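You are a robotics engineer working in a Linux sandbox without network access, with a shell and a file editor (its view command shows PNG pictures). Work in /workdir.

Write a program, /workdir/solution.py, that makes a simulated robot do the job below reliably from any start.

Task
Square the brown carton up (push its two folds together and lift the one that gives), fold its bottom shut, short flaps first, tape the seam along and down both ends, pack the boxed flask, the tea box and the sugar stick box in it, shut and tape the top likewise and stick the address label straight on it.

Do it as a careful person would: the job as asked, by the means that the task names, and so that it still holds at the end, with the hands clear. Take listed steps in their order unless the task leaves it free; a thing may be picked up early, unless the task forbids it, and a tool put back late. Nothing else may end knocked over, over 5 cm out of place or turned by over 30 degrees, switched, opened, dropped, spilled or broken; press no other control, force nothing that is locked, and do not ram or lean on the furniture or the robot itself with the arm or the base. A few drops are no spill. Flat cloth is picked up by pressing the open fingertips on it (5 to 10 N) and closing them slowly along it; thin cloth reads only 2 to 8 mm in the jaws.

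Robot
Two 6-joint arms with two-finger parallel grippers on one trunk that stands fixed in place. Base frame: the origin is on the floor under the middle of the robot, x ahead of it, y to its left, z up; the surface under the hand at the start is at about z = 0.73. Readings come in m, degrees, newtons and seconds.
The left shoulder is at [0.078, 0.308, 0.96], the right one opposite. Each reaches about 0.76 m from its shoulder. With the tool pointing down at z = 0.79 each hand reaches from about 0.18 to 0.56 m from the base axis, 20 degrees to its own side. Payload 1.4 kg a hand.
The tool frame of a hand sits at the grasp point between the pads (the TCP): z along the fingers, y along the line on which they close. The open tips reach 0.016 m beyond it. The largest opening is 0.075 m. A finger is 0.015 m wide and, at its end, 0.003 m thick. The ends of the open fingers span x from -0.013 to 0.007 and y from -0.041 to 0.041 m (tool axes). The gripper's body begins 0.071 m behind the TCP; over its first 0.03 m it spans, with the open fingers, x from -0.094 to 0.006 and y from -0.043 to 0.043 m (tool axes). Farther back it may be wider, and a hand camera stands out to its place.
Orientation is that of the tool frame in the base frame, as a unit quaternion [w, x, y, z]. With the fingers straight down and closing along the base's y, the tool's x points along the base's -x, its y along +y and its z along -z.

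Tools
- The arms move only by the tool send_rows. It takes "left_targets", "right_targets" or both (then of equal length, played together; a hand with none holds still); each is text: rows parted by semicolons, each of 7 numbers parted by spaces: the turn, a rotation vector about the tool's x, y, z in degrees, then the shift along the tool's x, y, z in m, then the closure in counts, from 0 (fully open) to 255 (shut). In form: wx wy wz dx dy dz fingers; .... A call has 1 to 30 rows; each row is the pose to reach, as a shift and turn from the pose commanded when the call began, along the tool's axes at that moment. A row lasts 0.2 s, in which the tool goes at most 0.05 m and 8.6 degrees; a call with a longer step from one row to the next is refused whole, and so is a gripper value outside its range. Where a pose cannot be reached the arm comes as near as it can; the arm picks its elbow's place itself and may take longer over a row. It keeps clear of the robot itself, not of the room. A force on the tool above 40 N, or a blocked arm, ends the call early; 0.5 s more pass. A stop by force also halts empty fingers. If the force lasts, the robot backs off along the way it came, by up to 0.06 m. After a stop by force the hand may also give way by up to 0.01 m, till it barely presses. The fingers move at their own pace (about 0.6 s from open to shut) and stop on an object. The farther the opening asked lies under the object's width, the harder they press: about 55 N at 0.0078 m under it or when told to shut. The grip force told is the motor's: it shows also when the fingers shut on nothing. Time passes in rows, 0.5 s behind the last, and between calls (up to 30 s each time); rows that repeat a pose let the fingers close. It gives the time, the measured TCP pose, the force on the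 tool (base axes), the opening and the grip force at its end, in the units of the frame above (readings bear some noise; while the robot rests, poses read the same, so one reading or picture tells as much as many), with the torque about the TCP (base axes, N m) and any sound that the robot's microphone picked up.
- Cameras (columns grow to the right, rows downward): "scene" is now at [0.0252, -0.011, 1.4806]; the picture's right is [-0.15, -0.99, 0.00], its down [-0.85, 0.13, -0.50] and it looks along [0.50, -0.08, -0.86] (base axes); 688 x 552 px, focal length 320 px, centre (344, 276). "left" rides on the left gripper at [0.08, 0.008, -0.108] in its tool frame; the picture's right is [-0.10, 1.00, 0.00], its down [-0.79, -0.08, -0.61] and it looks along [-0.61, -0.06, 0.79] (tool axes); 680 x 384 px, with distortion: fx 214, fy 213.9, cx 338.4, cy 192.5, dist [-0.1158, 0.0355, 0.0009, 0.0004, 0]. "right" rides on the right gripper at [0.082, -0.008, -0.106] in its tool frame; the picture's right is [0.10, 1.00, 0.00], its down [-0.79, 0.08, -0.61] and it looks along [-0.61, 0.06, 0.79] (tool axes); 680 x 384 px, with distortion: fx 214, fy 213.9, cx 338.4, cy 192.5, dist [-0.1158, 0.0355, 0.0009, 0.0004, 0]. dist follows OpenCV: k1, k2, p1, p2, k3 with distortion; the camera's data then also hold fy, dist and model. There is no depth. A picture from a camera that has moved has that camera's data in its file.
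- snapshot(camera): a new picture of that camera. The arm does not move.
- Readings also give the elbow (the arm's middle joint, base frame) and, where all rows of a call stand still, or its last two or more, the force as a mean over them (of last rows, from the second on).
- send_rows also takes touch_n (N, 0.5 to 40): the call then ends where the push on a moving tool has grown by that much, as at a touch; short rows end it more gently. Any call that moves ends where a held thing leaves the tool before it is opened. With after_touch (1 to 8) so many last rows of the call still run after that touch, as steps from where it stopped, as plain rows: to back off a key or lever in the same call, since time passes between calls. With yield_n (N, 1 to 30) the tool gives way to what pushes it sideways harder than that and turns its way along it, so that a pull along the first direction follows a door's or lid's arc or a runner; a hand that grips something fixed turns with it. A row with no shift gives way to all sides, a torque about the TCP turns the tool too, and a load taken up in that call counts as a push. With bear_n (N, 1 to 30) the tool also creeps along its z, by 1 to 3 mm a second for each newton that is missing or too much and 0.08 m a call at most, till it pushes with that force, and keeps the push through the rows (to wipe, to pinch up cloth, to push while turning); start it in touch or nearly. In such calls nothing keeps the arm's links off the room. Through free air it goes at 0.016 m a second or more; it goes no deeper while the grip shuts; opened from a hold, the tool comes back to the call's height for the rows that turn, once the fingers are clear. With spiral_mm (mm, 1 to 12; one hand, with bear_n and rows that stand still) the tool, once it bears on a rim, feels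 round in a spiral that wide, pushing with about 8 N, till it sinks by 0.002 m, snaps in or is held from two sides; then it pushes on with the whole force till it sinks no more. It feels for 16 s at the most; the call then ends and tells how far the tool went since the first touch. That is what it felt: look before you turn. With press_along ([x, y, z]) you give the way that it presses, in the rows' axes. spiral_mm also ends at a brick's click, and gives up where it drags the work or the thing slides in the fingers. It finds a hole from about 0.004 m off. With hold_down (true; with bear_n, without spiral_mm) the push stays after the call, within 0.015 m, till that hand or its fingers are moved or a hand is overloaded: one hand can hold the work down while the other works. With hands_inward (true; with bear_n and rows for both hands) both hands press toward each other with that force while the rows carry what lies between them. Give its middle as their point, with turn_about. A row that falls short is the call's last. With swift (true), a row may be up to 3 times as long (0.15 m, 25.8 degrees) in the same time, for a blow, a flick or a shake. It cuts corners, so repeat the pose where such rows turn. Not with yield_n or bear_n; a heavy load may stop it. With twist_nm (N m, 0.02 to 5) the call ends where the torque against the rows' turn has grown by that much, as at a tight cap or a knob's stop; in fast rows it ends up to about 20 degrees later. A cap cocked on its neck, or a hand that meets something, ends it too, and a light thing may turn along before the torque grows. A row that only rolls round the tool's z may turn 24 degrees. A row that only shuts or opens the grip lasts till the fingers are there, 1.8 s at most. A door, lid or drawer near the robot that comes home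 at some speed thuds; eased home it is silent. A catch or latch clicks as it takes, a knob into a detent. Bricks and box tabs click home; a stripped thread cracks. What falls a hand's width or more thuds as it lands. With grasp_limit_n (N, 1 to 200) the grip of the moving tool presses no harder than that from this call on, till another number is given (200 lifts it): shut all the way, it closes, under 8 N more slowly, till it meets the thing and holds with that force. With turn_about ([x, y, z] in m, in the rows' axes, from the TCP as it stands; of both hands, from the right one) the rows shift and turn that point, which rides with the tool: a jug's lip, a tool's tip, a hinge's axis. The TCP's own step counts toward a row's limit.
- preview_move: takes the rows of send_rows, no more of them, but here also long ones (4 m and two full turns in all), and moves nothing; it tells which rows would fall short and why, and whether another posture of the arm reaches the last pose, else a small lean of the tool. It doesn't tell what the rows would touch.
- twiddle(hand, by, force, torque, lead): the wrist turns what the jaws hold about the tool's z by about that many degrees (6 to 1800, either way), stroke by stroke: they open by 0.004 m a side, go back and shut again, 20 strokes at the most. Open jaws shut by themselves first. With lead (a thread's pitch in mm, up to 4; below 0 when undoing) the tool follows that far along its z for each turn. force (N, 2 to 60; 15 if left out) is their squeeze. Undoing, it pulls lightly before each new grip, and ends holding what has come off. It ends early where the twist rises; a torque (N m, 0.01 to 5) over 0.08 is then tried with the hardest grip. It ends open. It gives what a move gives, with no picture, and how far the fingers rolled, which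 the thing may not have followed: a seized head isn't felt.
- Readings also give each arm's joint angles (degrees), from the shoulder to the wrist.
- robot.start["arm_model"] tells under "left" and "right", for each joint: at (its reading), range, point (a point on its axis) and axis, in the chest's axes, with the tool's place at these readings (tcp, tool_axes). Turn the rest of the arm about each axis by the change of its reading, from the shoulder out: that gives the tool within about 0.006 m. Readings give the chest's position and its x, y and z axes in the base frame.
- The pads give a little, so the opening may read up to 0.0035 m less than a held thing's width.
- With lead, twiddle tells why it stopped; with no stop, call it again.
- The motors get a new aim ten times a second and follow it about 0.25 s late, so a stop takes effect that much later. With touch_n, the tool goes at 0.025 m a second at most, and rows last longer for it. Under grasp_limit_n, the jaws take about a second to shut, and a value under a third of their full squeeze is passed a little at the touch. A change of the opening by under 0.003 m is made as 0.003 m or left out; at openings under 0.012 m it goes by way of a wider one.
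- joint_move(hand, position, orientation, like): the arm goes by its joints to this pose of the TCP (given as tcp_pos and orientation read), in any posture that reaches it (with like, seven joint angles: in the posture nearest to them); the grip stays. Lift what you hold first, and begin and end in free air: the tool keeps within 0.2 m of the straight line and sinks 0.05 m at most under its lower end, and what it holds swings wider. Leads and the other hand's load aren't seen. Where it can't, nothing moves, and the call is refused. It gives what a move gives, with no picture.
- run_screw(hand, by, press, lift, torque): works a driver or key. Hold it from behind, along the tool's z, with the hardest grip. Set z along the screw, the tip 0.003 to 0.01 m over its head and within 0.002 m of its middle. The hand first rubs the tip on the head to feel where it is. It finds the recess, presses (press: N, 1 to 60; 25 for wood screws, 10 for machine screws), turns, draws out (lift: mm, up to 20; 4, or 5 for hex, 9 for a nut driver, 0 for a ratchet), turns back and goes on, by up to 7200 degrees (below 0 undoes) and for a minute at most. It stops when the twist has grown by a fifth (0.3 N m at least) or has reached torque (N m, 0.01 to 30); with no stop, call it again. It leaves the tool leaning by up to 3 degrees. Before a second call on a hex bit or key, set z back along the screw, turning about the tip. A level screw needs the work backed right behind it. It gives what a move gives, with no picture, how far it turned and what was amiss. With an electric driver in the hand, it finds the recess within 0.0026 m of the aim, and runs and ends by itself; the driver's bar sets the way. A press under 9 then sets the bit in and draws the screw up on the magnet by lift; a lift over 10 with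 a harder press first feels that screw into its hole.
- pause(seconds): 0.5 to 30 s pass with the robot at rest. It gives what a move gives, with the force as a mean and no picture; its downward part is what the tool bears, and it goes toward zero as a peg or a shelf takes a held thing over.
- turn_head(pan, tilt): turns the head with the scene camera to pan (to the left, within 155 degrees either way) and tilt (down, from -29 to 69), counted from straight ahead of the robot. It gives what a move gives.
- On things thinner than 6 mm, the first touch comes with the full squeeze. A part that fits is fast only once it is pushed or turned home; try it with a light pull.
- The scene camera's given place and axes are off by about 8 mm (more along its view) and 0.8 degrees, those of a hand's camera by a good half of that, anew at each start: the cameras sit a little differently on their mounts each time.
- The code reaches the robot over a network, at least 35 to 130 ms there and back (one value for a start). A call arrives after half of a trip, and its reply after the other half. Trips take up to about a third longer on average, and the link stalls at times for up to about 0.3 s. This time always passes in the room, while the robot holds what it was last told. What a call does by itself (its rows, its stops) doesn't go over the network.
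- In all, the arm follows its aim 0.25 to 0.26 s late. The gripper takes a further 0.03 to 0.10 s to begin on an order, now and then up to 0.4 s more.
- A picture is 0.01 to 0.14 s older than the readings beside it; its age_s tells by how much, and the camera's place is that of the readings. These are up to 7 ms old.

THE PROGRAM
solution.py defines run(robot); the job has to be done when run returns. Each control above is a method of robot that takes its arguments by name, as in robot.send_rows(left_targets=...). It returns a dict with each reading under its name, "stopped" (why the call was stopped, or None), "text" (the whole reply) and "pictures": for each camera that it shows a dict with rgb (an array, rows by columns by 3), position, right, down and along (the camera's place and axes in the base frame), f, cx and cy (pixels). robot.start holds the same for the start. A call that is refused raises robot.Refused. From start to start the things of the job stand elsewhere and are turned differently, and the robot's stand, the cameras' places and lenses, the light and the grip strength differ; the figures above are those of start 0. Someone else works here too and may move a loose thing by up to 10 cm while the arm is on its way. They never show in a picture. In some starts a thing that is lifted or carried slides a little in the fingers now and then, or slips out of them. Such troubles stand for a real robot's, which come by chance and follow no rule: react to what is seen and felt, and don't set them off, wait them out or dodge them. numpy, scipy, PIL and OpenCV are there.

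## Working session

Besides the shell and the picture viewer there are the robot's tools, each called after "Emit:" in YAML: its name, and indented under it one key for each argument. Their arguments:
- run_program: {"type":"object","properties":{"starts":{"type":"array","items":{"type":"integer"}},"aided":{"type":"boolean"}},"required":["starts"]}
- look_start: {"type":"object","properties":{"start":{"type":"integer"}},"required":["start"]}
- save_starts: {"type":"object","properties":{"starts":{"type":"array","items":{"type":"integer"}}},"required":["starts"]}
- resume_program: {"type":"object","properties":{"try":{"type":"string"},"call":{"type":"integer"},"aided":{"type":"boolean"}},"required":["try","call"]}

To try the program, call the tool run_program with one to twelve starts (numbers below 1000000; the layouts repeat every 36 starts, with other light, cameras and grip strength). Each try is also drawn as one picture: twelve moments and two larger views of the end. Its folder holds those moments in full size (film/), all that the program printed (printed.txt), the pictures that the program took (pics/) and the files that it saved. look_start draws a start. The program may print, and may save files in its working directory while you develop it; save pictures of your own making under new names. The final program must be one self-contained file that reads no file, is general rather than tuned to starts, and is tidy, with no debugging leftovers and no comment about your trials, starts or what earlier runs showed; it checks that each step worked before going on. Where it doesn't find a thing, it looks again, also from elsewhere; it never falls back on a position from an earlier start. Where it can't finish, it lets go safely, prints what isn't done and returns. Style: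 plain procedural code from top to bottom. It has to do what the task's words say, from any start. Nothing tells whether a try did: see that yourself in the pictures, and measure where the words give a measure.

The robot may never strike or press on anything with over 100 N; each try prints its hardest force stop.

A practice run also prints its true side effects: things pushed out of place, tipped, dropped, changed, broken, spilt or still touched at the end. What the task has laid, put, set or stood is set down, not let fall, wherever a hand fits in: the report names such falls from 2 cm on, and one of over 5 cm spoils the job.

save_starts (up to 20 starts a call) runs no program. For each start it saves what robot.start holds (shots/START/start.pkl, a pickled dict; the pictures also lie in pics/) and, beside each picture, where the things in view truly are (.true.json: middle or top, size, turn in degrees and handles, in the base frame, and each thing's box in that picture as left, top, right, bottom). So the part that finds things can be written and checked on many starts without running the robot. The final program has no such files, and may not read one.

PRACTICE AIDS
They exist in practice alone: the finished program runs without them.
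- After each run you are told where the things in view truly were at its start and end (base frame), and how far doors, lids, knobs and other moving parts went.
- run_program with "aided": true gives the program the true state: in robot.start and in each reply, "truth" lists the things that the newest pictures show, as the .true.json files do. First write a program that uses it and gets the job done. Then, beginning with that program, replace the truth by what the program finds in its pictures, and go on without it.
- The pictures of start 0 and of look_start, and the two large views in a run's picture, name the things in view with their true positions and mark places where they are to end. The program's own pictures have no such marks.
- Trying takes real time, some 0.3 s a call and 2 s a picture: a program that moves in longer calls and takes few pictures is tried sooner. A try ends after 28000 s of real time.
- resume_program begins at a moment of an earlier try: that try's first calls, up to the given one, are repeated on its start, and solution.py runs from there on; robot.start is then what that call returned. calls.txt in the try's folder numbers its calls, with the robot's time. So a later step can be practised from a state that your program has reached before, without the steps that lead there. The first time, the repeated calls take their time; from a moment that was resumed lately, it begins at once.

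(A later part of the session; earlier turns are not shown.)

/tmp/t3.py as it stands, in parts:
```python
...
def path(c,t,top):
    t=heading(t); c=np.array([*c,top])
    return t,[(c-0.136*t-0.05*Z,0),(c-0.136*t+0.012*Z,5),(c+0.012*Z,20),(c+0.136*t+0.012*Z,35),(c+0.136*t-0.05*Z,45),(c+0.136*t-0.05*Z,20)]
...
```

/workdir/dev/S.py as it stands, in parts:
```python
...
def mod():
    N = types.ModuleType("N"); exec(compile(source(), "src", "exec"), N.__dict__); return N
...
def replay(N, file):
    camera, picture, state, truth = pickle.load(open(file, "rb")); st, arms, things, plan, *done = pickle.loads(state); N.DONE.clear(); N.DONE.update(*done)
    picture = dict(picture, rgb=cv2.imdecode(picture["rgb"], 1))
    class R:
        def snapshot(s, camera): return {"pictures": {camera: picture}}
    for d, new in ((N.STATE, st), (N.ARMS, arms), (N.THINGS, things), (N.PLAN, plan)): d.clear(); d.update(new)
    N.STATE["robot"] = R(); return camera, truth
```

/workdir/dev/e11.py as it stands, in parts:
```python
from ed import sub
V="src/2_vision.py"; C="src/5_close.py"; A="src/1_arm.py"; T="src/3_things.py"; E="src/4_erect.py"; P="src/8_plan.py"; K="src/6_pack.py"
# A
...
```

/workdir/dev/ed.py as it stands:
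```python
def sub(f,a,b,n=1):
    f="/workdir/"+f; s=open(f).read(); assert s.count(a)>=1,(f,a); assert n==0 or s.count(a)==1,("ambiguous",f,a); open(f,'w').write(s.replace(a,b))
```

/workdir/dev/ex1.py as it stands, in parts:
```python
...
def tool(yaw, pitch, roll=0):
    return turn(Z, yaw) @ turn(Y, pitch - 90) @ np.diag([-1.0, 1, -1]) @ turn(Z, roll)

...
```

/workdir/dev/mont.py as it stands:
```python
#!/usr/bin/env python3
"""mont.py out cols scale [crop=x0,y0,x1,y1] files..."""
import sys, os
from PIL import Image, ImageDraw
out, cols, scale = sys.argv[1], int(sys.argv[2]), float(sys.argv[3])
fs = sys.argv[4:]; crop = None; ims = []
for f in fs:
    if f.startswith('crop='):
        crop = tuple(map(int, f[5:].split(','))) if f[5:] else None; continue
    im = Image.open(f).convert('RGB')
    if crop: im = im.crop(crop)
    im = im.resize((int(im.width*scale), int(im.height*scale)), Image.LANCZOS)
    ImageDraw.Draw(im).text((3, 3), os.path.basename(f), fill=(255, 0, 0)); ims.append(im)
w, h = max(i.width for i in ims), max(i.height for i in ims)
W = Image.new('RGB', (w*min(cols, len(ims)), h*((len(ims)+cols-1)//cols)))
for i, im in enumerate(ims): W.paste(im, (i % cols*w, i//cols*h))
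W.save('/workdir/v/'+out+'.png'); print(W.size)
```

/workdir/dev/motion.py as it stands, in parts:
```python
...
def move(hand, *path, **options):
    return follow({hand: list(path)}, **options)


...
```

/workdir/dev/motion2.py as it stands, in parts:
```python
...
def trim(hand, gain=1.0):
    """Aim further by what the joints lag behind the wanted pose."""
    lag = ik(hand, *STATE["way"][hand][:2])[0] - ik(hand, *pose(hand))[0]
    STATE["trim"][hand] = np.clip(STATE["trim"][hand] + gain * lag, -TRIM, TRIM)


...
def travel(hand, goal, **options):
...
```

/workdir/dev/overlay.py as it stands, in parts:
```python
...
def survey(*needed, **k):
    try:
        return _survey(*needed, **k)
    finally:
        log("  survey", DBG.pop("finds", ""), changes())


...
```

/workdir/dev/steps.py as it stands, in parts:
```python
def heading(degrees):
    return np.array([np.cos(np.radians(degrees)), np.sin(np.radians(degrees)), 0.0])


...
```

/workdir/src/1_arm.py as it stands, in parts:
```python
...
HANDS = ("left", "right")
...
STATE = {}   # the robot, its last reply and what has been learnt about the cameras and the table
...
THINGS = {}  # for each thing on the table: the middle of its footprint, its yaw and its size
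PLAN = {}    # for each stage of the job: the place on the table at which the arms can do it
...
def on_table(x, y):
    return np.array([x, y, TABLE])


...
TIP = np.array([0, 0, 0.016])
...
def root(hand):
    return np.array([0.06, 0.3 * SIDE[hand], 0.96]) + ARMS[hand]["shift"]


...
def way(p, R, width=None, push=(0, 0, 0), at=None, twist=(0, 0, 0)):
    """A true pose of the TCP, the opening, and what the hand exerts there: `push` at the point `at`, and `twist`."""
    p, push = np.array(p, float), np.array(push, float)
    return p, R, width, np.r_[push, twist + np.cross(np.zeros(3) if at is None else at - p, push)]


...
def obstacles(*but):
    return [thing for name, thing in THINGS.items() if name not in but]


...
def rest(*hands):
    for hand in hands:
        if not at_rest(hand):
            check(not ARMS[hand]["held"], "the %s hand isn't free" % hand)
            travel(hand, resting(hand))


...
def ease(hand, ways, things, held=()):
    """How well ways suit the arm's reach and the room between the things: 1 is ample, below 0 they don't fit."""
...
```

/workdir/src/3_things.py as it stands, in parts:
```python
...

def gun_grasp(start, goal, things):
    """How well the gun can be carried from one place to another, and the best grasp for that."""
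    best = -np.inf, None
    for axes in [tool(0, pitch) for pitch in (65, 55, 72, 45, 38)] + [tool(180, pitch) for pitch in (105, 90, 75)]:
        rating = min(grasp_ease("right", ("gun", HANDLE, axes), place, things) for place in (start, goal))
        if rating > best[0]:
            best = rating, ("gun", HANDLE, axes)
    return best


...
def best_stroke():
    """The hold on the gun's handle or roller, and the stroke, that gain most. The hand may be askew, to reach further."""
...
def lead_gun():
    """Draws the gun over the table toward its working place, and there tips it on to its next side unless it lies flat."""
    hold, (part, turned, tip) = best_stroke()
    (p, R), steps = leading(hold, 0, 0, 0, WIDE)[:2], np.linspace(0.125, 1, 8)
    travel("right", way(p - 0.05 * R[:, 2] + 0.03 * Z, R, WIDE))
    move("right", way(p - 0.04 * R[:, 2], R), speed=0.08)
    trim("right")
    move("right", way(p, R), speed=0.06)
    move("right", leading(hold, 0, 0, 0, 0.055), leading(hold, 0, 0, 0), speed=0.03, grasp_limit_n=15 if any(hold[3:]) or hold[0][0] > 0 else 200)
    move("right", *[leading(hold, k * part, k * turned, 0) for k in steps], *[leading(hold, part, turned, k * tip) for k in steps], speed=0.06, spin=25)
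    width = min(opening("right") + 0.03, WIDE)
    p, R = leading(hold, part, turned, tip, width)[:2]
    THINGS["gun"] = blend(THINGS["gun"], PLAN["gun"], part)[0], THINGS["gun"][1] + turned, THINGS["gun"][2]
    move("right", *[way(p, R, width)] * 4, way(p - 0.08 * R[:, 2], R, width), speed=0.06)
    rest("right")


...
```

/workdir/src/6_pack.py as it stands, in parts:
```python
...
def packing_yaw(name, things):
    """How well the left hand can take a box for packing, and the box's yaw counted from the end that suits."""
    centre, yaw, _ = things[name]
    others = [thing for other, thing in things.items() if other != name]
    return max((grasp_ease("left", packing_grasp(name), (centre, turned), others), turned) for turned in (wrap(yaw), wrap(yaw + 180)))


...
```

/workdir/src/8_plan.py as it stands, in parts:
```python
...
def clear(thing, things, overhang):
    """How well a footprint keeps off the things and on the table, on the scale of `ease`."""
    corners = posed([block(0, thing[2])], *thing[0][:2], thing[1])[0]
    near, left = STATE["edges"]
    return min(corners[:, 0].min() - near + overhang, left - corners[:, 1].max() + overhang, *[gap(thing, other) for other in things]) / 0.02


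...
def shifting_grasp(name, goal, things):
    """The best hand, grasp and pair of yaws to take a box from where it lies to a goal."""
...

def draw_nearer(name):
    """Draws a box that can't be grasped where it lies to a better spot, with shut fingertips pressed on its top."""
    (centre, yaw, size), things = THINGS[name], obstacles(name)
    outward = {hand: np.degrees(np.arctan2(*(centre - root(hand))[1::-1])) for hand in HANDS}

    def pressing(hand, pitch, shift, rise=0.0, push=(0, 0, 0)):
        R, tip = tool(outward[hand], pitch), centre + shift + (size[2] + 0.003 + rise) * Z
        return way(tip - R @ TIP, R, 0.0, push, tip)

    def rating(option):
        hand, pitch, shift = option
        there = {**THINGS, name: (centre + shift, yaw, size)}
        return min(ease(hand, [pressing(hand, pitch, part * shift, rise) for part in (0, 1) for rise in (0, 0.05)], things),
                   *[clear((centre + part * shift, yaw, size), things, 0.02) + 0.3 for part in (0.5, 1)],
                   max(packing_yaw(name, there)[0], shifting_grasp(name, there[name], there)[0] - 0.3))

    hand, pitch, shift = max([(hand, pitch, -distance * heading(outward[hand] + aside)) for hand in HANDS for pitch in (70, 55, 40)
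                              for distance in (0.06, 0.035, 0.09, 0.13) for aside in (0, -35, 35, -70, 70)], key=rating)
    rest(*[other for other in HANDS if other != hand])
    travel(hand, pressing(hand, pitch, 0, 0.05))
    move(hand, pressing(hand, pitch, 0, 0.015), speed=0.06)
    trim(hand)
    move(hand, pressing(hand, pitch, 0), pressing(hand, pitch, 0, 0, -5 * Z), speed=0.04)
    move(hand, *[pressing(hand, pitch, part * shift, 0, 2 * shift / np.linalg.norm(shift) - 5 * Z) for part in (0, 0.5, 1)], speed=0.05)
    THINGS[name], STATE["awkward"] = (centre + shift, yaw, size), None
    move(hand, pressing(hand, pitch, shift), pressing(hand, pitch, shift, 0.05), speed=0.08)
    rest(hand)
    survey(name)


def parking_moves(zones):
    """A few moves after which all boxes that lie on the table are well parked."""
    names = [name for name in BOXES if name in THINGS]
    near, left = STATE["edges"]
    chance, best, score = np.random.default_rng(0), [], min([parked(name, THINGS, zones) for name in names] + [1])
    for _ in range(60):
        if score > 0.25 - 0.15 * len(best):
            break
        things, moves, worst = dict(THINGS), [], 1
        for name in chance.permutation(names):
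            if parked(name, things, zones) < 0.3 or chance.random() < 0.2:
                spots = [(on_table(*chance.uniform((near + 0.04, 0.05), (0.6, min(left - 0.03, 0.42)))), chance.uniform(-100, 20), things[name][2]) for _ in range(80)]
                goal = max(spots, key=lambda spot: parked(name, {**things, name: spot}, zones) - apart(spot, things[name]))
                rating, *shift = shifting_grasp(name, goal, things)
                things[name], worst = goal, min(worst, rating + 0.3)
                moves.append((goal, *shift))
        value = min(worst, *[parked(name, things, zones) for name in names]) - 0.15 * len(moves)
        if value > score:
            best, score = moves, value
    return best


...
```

```bash
cd /workdir; cat dev/mk.py; cat dev/S.py; ls dev
```

```text
#!/usr/bin/env python3
"""mk.py [until=N] [snap=f1,f2] [resume=RUN:CALL] [ex=file] [clean] -> solution.py"""
import sys, glob, base64, zlib, py_compile
a = dict(x.split("=", 1) if "=" in x else (x, 1) for x in sys.argv[1:])
s = "".join(open(f).read() for f in sorted(glob.glob("/workdir/src/[0-9]_*.py")))
if "clean" not in a:
    res = None
    s = s.replace("            PLAN[stage], score = place, value - cost\n", "            PLAN[stage], score = place, value - cost\n            STATE.setdefault('scores', {})[stage] = value\n")
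    if "resume" in a:
        run, call = a["resume"].split(":")
        res = (int(call), base64.b64encode(zlib.compress(open(f"/workdir/runs/{run}/dbg/ck_{call}.pkl", "rb").read())).decode())
    s += "\nTRIES, UNTIL, SNAP, KEEP, RESUME = %d, %d, %r, True, %r\n" % (int(a.get("tries", 6)), int(a.get("until", 99)), a.get("snap", "").split(","), res)
    s += open("/workdir/dev/overlay.py").read()
    if "ex" in a: s += open("/workdir/dev/" + a["ex"]).read()
open("/workdir/solution.py", "w").write(s); py_compile.compile("/workdir/solution.py", doraise=True)
"""offline access to the source"""
import types, glob, pickle, json, cv2, numpy as np
from cam import load
from V import sheet, draw
def source(): return "".join(open(f).read() for f in sorted(glob.glob("/workdir/src/[0-9]_*.py")))
def mod():
    N = types.ModuleType("N"); exec(compile(source(), "src", "exec"), N.__dict__); return N
class Still:
    """a robot that shows given pictures"""
    def __init__(s, last, files): s.start = last; s.files = files
    def snapshot(s, camera): return dict(s.start, pictures={camera: load(s.files[camera])})
    def turn_head(s, **k): pass
def replay(N, file):
    camera, picture, state, truth = pickle.load(open(file, "rb")); st, arms, things, plan, *done = pickle.loads(state); N.DONE.clear(); N.DONE.update(*done)
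    picture = dict(picture, rgb=cv2.imdecode(picture["rgb"], 1))
    class R:
        def snapshot(s, camera): return {"pictures": {camera: picture}}
    for d, new in ((N.STATE, st), (N.ARMS, arms), (N.THINGS, things), (N.PLAN, plan)): d.clear(); d.update(new)
    N.STATE["robot"] = R(); return camera, truth
S.py
V.py
ap.py
ap2.py
base.py
bl.py
bl2.py
bl3.py
build.sh
build2.sh
cal.py
cam.py
cams.pkl
cc.py
close.py
coll.py
colours.py
dbg.py
dbg2.py
dry.py
e1.py
e11.py
e12.py
e13.py
e14.py
e15.py
e16.py
e17.py
ed.py
ends.py
ex1.py
ex10.py
ex11.py
ex12.py
ex13.py
ex14.py
ex15.py
ex16.py
ex17.py
ex18.py
ex19.py
ex2.py
ex20.py
ex21.py
ex22.py
ex23.py
ex24.py
ex25.py
ex26.py
ex27.py
ex28.py
ex29.py
ex3.py
ex30.py
ex31.py
ex32.py
ex33.py
ex34.py
ex35.py
ex36.py
ex37.py
ex38.py
ex39.py
ex4.py
ex40.py
ex41.py
ex42.py
ex43.py
ex44.py
ex45.py
ex46.py
ex5.py
ex6.py
ex7.py
ex8.py
ex9.py
fc.py
ff.py
fingers.py
fingers2.py
first.py
flaps.py
flip.py
ft.py
fttrue.py
fw.py
g1.py
g2.py
gun.py
gun2.py
gunback.py
guns.py
gunset.py
h1.py
h2.py
h3.py
h4.py
h5.py
h6.py
h7.py
handerr.py
handerr2.py
handover.pkl
held.py
held2.py
held3.py
held4.py
hold.py
hold2.py
incarton.py
kin.py
label.py
layouts.pkl
layouts.py
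le.py
lf.py
lg.py
lights.py
lookat.py
mk.py
mock.py
mont.py
motion.py
motion2.py
nf.py
ns.py
ns2.py
off.py
overlay.py
pack.py
pk.py
plate.py
q1.py
q2.py
q3.py
rc.py
rc2.py
sc.py
sc2.py
scan.py
sl.py
slip.py
sq.py
sq2.py
starterr.py
steps.py
steps2.py
steps3.py
steps4.py
steps5.py
steps6.py
su.py
sweep_lf.py
t.py
t1.py
t10.py
t11.py
t12.py
t13.py
t14.py
t2.py
t3.py
t4.py
t5.py
t6.py
t7.py
t8.py
t9.py
tape.py
tapes.py
tp.py
truecam.py
ts.py
unused.py
up.py
up2.py
vis.py
wall_scan.py
x1.py
x2.py
x3.py
x4.py
x5.py
x6.py
x7.py
```

```bash
cd /workdir; grep -n "GUN\b\|ROLL\b\|NOSE\|ON_PLATE\|def gun_frame" src/2_vision.py; sed -n '/^def gun_frame/,/^def /p' src/2_vision.py; cat dev/x6.py; cat dev/x7.py
```

```text
213:ROLL = np.array([[0.033 + 0.055 * cos(a), 0.0075 + 0.055 * sin(a), w] for a in range(0, 360, 20) for w in (-0.024, 0.024)])
215:GUN = [ROLL, block((-0.09, -0.018, 0), (0.126, 0.022, 0.03))]
216:NOSE = block((0.1415, -0.0505, 0), (0.024, 0.024, 0.05))
218:ON_PLATE = (0, 0)  # the gun's roll about its length and the droop of its tail
219:ATTITUDES = [ON_PLATE, (90, 6), (180, 4), (270, 22), (270, -48)]
236:        return [part + 0.029 * Z for part in GUN], warm, (0.307, 0.125, 0.058), range(0, 360, 45)
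251:def gun_frame(x, roll, droop):
254:    return on_table(*x[:2]) - (np.vstack([*GUN, NOSE, SIDE_PLATE]) @ axes[2]).min() * Z, axes
270:    red, found = (view["colour"][..., 0] > 0.7) & (orange == 0), [(None, 0, ON_PLATE)]
273:        *parts, plate, tail = [middle - TABLE * Z + part @ axes.T for part in (*GUN, SIDE_PLATE, block((-0.106, -0.018, 0), (0.06, 0.008, 0.012)))]
295:            return None, 0, ON_PLATE
297:        return x, match - 0.3 * (name == "gun" and hub_missed(view, x, ON_PLATE)), ON_PLATE
def gun_frame(x, roll, droop):
    """The middle and the axes of the gun where it rests on the table, rolled about its length and with its tail drooping."""
    axes = turn(Z, x[2]) @ turn(Y, -droop) @ turn(X, roll)
    return on_table(*x[:2]) - (np.vstack([*GUN, NOSE, SIDE_PLATE]) @ axes[2]).min() * Z, axes


def hub_missed(view, x, attitude):


def experiment(robot):
    """practice only: lets the gun go on purpose on its way to the carton, to exercise the recovery"""
    G = globals()
    rng = np.random.default_rng(int(abs(robot.start["left_tcp_pos"][0] * 1e6 + robot.start["right_tcp_pos"][1] * 1e5)))
    try:
        _run(robot)
    except Done:
        pass
    follow0 = G["follow"]
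    prepare("gun")
    for k, part in enumerate((0.3, 0.5, 0.7, 0.85, 1, 0.6, None)):
        checkpoint("drill %d" % k)
        for _ in range(3):
            try:
                ready_gun()
                break
            except (Trouble, robot.Refused) as e:
                log("TROUBLE drill", e)
                stand_back()
        else:
            return
        if part is None:
            return

        def cut(paths, **k):
            G["follow"] = follow0
            path = paths["right"]
            n = max(1, int(len(path) * part))
            follow0({"right": path[:n]}, **k)
            follow0({"right": [(*path[n - 1][:2], 0.06, np.zeros(6))] * 5})
            ARMS["right"]["held"] = []
            snap("scene", "forced")
            log("TROUBLE FORCED", n, len(path), changes())
            raise Trouble("forced")
        try:
            find_carton()
            pick_up("right", FOR_TAPING, THINGS["gun"][1])
            G["follow"] = cut
            travel("right", rolling(on_rim("bottom up" if k < 5 else "upright", PLAN["tape bottom up"]), -0.17, -0.04, 0))
        except Trouble:
            G["follow"] = follow0
            stand_back()


def experiment(robot):
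    """practice only: stands each box on its end, to exercise the recovery"""
    try:
        _run(robot)
    except Done:
        pass
    for name in ("flask", "tea"):
        checkpoint("drill " + name)
        try:
            survey(*BOXES)
            length, width, height = THINGS[name][2]
            high = max(length / 2, 0.08)
            g = name, np.array([high - length / 2, 0, height - 0.006]), tool(0, 105)
            spots = [(on_table(x, y), yaw, THINGS[name][2]) for x in np.arange(0.3, 0.48, 0.03) for y in np.arange(0.1, 0.42, 0.04) for yaw in (-40, -20, 0, 20)]
            goal = max(spots, key=lambda s: min(grasp_ease("left", g, s, obstacles(name)), clear(s, obstacles(name), 0.02)))
            _, hand, grasp, yaw, goal_yaw = shifting_grasp(name, goal, THINGS)
            pick_up(hand, grasp, yaw)
            put_down(hand, (goal[0], goal_yaw))
            rest(*HANDS)
            survey(name)
            pick_up("left", g, goal[1] + wrap(THINGS[name][1] - goal[1], 180))
            s = name, np.array([0.006 - height / 2, 0, high]), tool(0, 15)
            centre = ARMS["left"]["source"][0]
            ARMS["left"].update(grasp=s, held=cover(s, (height, width, 2 * high)), source=(centre + CHANCE.uniform(0.03, 0.12) * X, CHANCE.uniform(-40, 20), (height, width, length)))
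            put_back("left")
            rest("left")
            snap("scene", "forced")
            log("TROUBLE FORCED", changes())
        except (Trouble, robot.Refused) as e:
            log("TROUBLE drill", e)
            stand_back()
        THINGS.pop(name, None)
        for _ in range(4):
            try:
                survey(name)
                if THINGS[name][2][2] > 0.1:
                    lay_flat(name)
                pick_up("left", packing_grasp(name), packing_yaw(name, THINGS)[1])
                put_back("left")
                rest("left")
                log("TROUBLE none, recovered")
                break
            except (Trouble, robot.Refused) as e:
                log("TROUBLE drill", e)
                stand_back()
```

```bash
cd /workdir && ls runs/145_start205/dbg/*right_pick* runs/145_start205/dbg/*right_take*; python3 dev/mont.py a 2 1.4 runs/145_start205/dbg/165_right* runs/145_start205/dbg/226_right* runs/145_start205/dbg/026_right* runs/145_start205/dbg/028_right*
```

```text
runs/145_start205/dbg/020_right_take_looks.jpg
runs/145_start205/dbg/022_right_take_looks.jpg
runs/145_start205/dbg/024_right_take_looks.jpg
runs/145_start205/dbg/026_right_take_looks.jpg
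runs/145_start205/dbg/028_right_take_looks.jpg
runs/145_start205/dbg/165_right_pick_up.jpg
runs/145_start205/dbg/226_right_pick_up.jpg
(1902, 1074)
```

View /workdir/v/a.png

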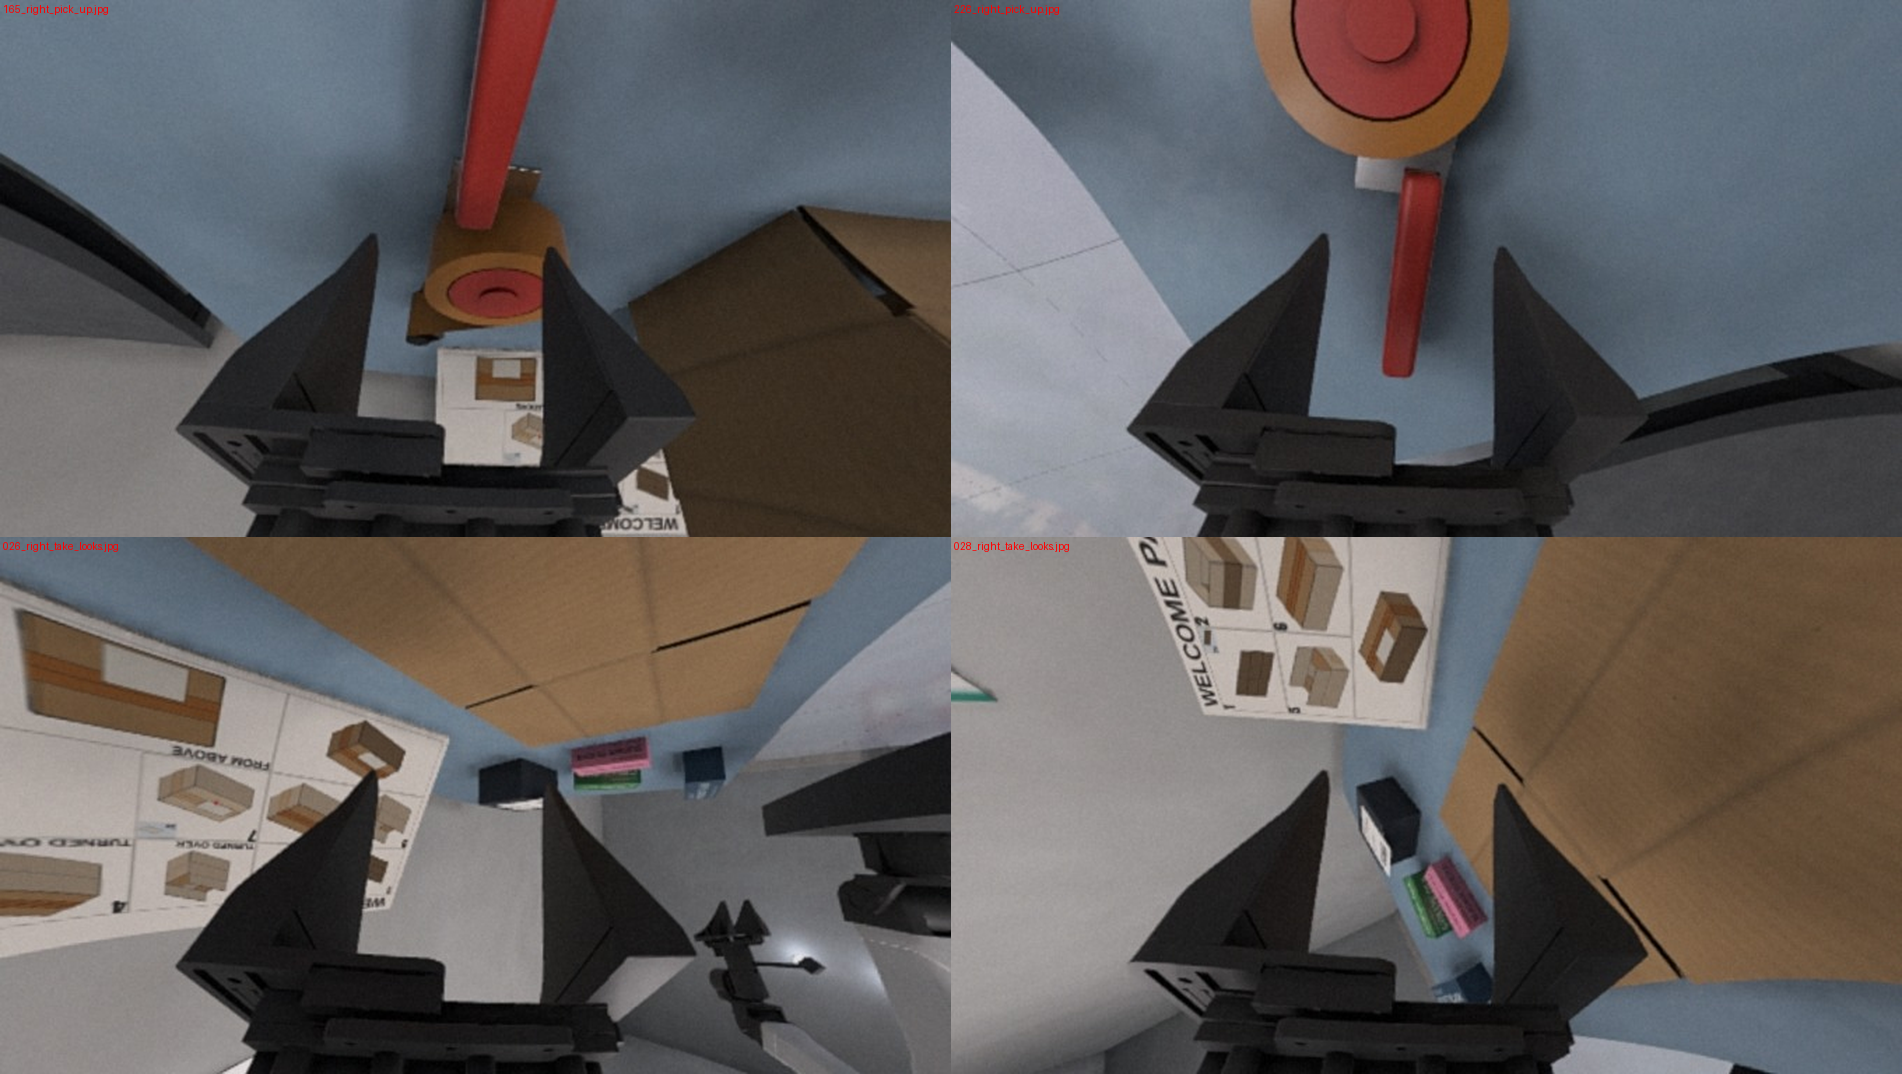

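```bash
cd /workdir && cp -r src src_ctx26 && cat > /tmp/e1.py <<'EOF'
import sys; sys.path.insert(0, "/workdir/dev")
from ed import sub
sub("src/3_things.py", '''def gun_grasp(start, goal, things):''', '''def outward(hand, name):
    return np.degrees(np.arctan2(*(THINGS[name][0] - root(hand))[1::-1]))


def pressing(hand, name, pitch, shift, rise=0.0, push=(0, 0, 0)):
    """Shut fingertips on the flat top of a box, or of the gun's roll, after a shift."""
    centre, yaw, size = THINGS[name]
    R, tip = tool(outward(hand, name), pitch), centre + 0.03 * (name == "gun") * heading(yaw) + shift + (size[2] + 0.003 + rise) * Z
    return way(tip - R @ TIP, R, 0.0, push, tip)


def drawing_ease(hand, name, pitch, shift):
    return ease(hand, [pressing(hand, name, pitch, part * shift, rise) for part in (0, 1) for rise in (0, 0.05)], obstacles(name))


def draw(hand, name, pitch, shift):
    """Draws a thing over the table with shut fingertips pressed on its top."""
    press = (8 if name == "gun" else 5) * Z
    pull = 0.4 * press[2] * shift / np.linalg.norm(shift)
    rest(*[other for other in HANDS if other != hand])
    travel(hand, pressing(hand, name, pitch, 0, 0.05))
    move(hand, pressing(hand, name, pitch, 0, 0.015), speed=0.06)
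    trim(hand)
    move(hand, pressing(hand, name, pitch, 0), pressing(hand, name, pitch, 0, 0, -press), speed=0.04)
    move(hand, *[pressing(hand, name, pitch, part * shift, 0, pull - press) for part in (0, 0.5, 1)], speed=0.05)
    move(hand, pressing(hand, name, pitch, shift), pressing(hand, name, pitch, shift, 0.05), speed=0.08)
    THINGS[name] = THINGS[name][0] + shift, *THINGS[name][1:]
    rest(hand)


def gun_grasp(start, goal, things):''')
sub("src/3_things.py", '''    hold, (part, turned, tip) = best_stroke()
    (p, R), steps''', '''    hold, (part, turned, tip) = best_stroke()
    shift = part * (PLAN["gun"][0] + 0.04 * X - THINGS["gun"][0])
    rating, pitch = max((min(drawing_ease("right", "gun", pitch, shift), 0.3), pitch) for pitch in (70, 55, 42, 30))
    if hold[0][0] > 0 and STATE["attitude"][0] in (0, 180) and rating > -0.5:
        draw("right", "gun", pitch, shift)
        return
    (p, R), steps''')
s = open("/workdir/src/8_plan.py").read()
a = s.index("def draw_nearer"); b = s.index("def parking_moves")
s = s[:a] + '''def draw_nearer(name):
    """Draws a box that can't be grasped where it lies to a better spot."""
    (centre, yaw, size), things = THINGS[name], obstacles(name)

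    def rating(option):
        hand, pitch, shift = option
        there = {**THINGS, name: (centre + shift, yaw, size)}
        return min(drawing_ease(hand, name, pitch, shift), *[clear((centre + part * shift, yaw, size), things, 0.02) + 0.3 for part in (0.5, 1)],
                   max(packing_yaw(name, there)[0], shifting_grasp(name, there[name], there)[0] - 0.3))

    hand, pitch, shift = max([(hand, pitch, -distance * heading(outward(hand, name) + aside)) for hand in HANDS for pitch in (70, 55, 40)
                              for distance in (0.06, 0.035, 0.09, 0.13) for aside in (0, -35, 35, -70, 70)], key=rating)
    draw(hand, name, pitch, shift)
    STATE["awkward"] = None
    survey(name)


''' + s[b:]
open("/workdir/src/8_plan.py", "w").write(s)
EOF
python3 /tmp/e1.py && grep -n "\bdraw\b\|\bpressing\b\|\boutward\b" src/*.py dev/overlay.py | grep -v "3_things.py:1[3-9]" ; ls runs/145_start205/dbg/ck_*; cat > /tmp/t1.py <<'EOF'
import sys; sys.path.insert(0, "/workdir/dev")
from S import *
N = mod()
replay(N, "/workdir/runs/145_start205/dbg/look_287.pkl")
print(N.THINGS["gun"], N.PLAN["gun"], N.STATE["attitude"], N.STATE["edges"])
for x, y, yaw in ((0.674,-0.565,135),(0.645,-0.474,165),(0.72,-0.55,180),(0.76,-0.55,160),(0.66,-0.7,130)):
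    N.THINGS["gun"] = (N.on_table(x, y), yaw, N.THINGS["gun"][2])
    try:
        hold, st = N.best_stroke()
    except Exception as e:
        print(x, y, yaw, e); st = (1,0,0); hold=None
    shift = st[0] * (N.PLAN["gun"][0] + 0.04 * N.X - N.THINGS["gun"][0])
    print(x, y, yaw, hold, st, shift.round(3), [round(N.drawing_ease("right", "gun", p, shift), 2) for p in (70, 55, 42, 30, 20)])
for yaw in (135, 165, 190):
    N.THINGS["gun"] = (N.PLAN["gun"][0] + 0.04 * N.X, yaw, N.THINGS["gun"][2])
    print(yaw, N.best_stroke(), N.gun_grasp(N.THINGS["gun"], N.PLAN["gun"], N.obstacles("gun"))[0])
EOF
python3 /tmp/t1.py
```

```text
src/2_vision.py:111:    them, the outward direction and the pixel."""
src/3_things.py:229:        draw("right", "gun", pitch, shift)
src/3_things.py:264:    outward = box[1] + 90 * (flap + 1)
src/3_things.py:265:    R, tip = tool(outward + swing, pitch), box[0] + turn(Z, outward) @ [(0.1218, 0.0868)[flap % 2], along, up]
src/4_erect.py:181:    R, outward = tool(place[1] - 68 * side, 45, -90 * side), side * heading(place[1] + 90)
src/4_erect.py:182:    tip = on_table(*place[0][:2]) + (FLAP + 0.052 - depth / 2) * heading(place[1]) + (width / 2 + 0.004 + out) * outward + (0.02 + rise) * Z
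src/4_erect.py:183:    return way(tip - R @ TIP, R, 0.0, -push * outward, tip)
src/4_erect.py:257:    outward = side * heading(yaw + 90)
src/4_erect.py:259:    tip = near + (0.2235 * sin(k) + 0.128 * cos(k) + rise) * Z + (0.0885 + out) * outward
src/4_erect.py:260:    return way(tip - R @ [-0.003, side * WIDE / 2, 0.016], R, WIDE, -push * outward + 0.4 * Z * (k > 0), tip)
src/8_plan.py:115:    hand, pitch, shift = max([(hand, pitch, -distance * heading(outward(hand, name) + aside)) for hand in HANDS for pitch in (70, 55, 40)
src/8_plan.py:117:    draw(hand, name, pitch, shift)
runs/145_start205/dbg/ck_0.pkl
runs/145_start205/dbg/ck_148.pkl
runs/145_start205/dbg/ck_160.pkl
runs/145_start205/dbg/ck_279.pkl
runs/145_start205/dbg/ck_297.pkl
runs/145_start205/dbg/ck_30.pkl
runs/145_start205/dbg/ck_315.pkl
runs/145_start205/dbg/ck_333.pkl
runs/145_start205/dbg/ck_351.pkl
runs/145_start205/dbg/ck_369.pkl
runs/145_start205/dbg/ck_387.pkl
runs/145_start205/dbg/ck_405.pkl
(array([ 0.67380667, -0.56525607,  0.73      ]), np.float64(135.023333327233), (0.307, 0.125, 0.058)) (array([ 0.42, -0.5 ,  0.73]), 65) (0, 0) (np.float64(0.20301106452407272), np.float64(0.4976597185958391))
0.674 -0.565 135 ((0.1415, -0.0505, 0), 180, 42, 0, 0) (1, 0, 0) [-0.214  0.065  0.   ] [np.float64(-6.25), np.float64(-0.56), 1.0, 1.0, np.float64(0.31)]
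0.645 -0.474 165 ((0.1415, -0.0505, 0), 180, 70, 0, 0) (1, 0, 0) [-0.185 -0.026  0.   ] [np.float64(-1.42), 1.0, 1.0, 1.0, np.float64(0.31)]
0.72 -0.55 180 ((0.1415, -0.0505, 0), 180, 70, 0, 0) (1, 0, 0) [-0.26  0.05  0.  ] [np.float64(-9.87), np.float64(-3.16), 1.0, 1.0, np.float64(0.31)]
0.76 -0.55 160 ((0.1415, -0.0505, 0), 180, 42, 0, 0) (0.6, 0, 0) [-0.18  0.03  0.  ] [np.float64(-13.34), np.float64(-6.64), np.float64(-1.31), 1.0, np.float64(0.31)]
0.66 -0.7 130 ((0.1415, -0.0505, 0), 180, 42, 0, 0) (1, 0, 0) [-0.2  0.2  0. ] [np.float64(-11.48), np.float64(-4.78), np.float64(-0.16), 1.0, np.float64(0.31)]
135 (((-0.075, -0.018, 0), 180, 55, 0, 0), (1, -70.0, 0)) 1.0
165 (((-0.075, -0.018, 0), 180, 55, 0, 0), (1, -100.0, 0)) 1.0
190 (((-0.075, -0.018, 0), 180, 55, 0, 0), (1, -125.0, 0)) 1.0
```

```bash
cd /workdir && grep -n "\bbearing\b" src/*.py; sed -i 's/def outward(hand, name)/def bearing(hand, name)/; s/outward(hand, name)/bearing(hand, name)/' src/3_things.py src/8_plan.py && grep -n "bearing(" src/*.py && python3 dev/mk.py resume=145_start205:279 until=4 tries=9
```

```text
src/3_things.py:144:def bearing(hand, name):
src/3_things.py:151:    R, tip = tool(bearing(hand, name), pitch), centre + 0.03 * (name == "gun") * heading(yaw) + shift + (size[2] + 0.003 + rise) * Z
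src/8_plan.py:115:    hand, pitch, shift = max([(hand, pitch, -distance * heading(bearing(hand, name) + aside)) for hand in HANDS for pitch in (70, 55, 40)
```

Emit:
resume_program:
  try: "145_start205"
  call: 279
  aided: true

```text
start 205: the program ran to its end; ended at 1091 s after 409 calls; force stops 0; side effects: none; picture: runs/146_start205/film.png
truly, at the start (base frame, m): boxed flask middle [0.288, 0.256, 0.757], turned -87.0 degrees; brown carton inside top [0.355, -0.094, 0.818], turned -87.0 degrees; tea box middle [0.446, 0.206, 0.751], turned -16.0 degrees; sugar stick box middle [0.422, 0.102, 0.747], turned -177.0 degrees; address label middle [0.574, 0.148, 0.805], turned -76.0 degrees; brown carton left bottom flap middle [0.309, -0.061, 0.739], turned to 0.0 degrees (shut 90.0, open 0.0); brown carton front bottom flap middle [0.306, -0.096, 0.732], turned to 0.0 degrees (shut 90.0, open 0.0); brown carton left wall middle [0.398, -0.057, 0.739], turned to 2.0 degrees (shut 90.0, open 0.0); brown carton back bottom flap middle [0.314, -0.266, 0.742], turned to 0.0 degrees (shut 90.0, open 0.0); brown carton back wall middle [0.408, -0.262, 0.742], turned to 178.0 degrees (shut 90.0, open 0.0); brown carton left top flap middle [0.488, -0.052, 0.739], turned to 0.0 degrees (shut 90.0, open 0.0); brown carton front top flap middle [0.494, -0.087, 0.732], turned to 0.0 degrees (shut 90.0, open 0.0); brown carton back top flap middle [0.502, -0.257, 0.742], turned to 0.0 degrees (shut 90.0, open 0.0); label feeder middle [0.599, 0.154, 0.767], turned -76.0 degrees; red tape gun middle [0.401, -0.476, 0.759], turned 7.0 degrees
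truly, at the end (base frame, m): brown carton middle [0.394, -0.236, 0.866], turned -25.0 degrees; boxed flask middle [0.258, 0.415, 0.757], turned -91.0 degrees; brown carton inside top [0.431, -0.158, 0.911], turned -25.0 degrees; tea box middle [0.375, 0.362, 0.751], turned 81.0 degrees; sugar stick box middle [0.498, 0.311, 0.747], turned 162.0 degrees; address label middle [0.574, 0.148, 0.805], turned -76.0 degrees; brown carton front bottom flap middle [0.412, -0.197, 0.917], turned to 90.2 degrees (shut 90.0, open 0.0); brown carton left bottom flap middle [0.362, -0.127, 0.913], turned to 90.0 degrees (shut 90.0, open 0.0); brown carton left wall middle [0.323, -0.107, 0.866], turned to 87.8 degrees (shut 90.0, open 0.0); brown carton front top flap middle [0.394, -0.236, 0.773], turned to 0.4 degrees (shut 90.0, open 0.0); brown carton back bottom flap middle [0.455, -0.121, 0.917], turned to 90.2 degrees (shut 90.0, open 0.0); brown carton left top flap middle [0.323, -0.107, 0.777], turned to 0.1 degrees (shut 90.0, open 0.0); brown carton back wall middle [0.473, -0.082, 0.866], turned to 92.2 degrees (shut 90.0, open 0.0); brown carton back top flap middle [0.473, -0.083, 0.773], turned to 1.7 degrees (shut 90.0, open 0.0); red tape gun middle [0.422, -0.506, 0.759], turned 65.0 degrees
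truly, parts that move: brown carton left bottom flap turns from 90 (shut) to 0 (open) degrees: 0 at the start, -0.8 to 151.6 on the way, 90 at the end; brown carton front bottom flap turns from 90 (shut) to 0 (open) degrees: 0 at the start, -2.8 to 90.3 on the way, 90.2 at the end; brown carton left wall turns from 90 (shut) to 0 (open) degrees: 2 at the start, 2 to 108 on the way, 87.8 at the end; brown carton back bottom flap turns from 90 (shut) to 0 (open) degrees: 0 at the start, -8.4 to 90.3 on the way, 90.2 at the end; brown carton back wall turns from 90 (shut) to 0 (open) degrees: 178 at the start, 72 to 178 on the way, 92.2 at the end; brown carton left top flap turns from 90 (shut) to 0 (open) degrees: 0 at the start, 0 to 0.1 on the way, 0.1 at the end; brown carton front top flap turns from 90 (shut) to 0 (open) degrees: 0 at the start, 0 to 5.2 on the way, 0.4 at the end; brown carton back top flap turns from 90 (shut) to 0 (open) degrees: 0 at the start, -1.2 to 1.9 on the way, 1.7 at the end
Trying to lay it on its end: the right hand doesn't get there.
Drawing the right hand back: the right hand doesn't get there.
Drawing the right hand back: the right hand doesn't get there.
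Trying to lay it on its end: the right hand doesn't get there.
Drawing the right hand back: the right hand doesn't get there.
Drawing the right hand back: the right hand doesn't get there.
Trying to lay it on its end: the right hand doesn't get there.
Drawing the right hand back: the right hand doesn't get there.
Drawing the right hand back: the right hand doesn't get there.
Trying to lay it on its end: the right hand doesn't get there.
Drawing the right hand back: the right hand doesn't get there.
Drawing the right hand back: the right hand doesn't get there.
Trying to lay it on its end: the right hand doesn't get there.
Drawing the right hand back: the right hand doesn't get there.
Drawing the right hand back: the right hand doesn't get there.
Trying to lay it on its end: the right hand doesn't get there.
Drawing the right hand back: the right hand doesn't get there.
Drawing the right hand back: the right hand doesn't get there.
Trying to lay it on its end: the right hand doesn't get there.
Drawing the right hand back: the right hand doesn't get there.
Drawing the right hand back: the right hand doesn't get there.
Trying to lay it on its end: the right hand doesn't get there.
Drawing the right hand back: the right hand doesn't get there.
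Drawing the right hand back: the right hand doesn't get there.
Trying to lay it on its end: the right hand doesn't get there.
Drawing the right hand back: the right hand doesn't get there.
Drawing the right hand back: the right hand doesn't get there.
Not done: lay it on its end, stand it upright, pack the flask, pack the tea, pack the sugar, shut and tape the top, put the gun back, stick the label on.
```

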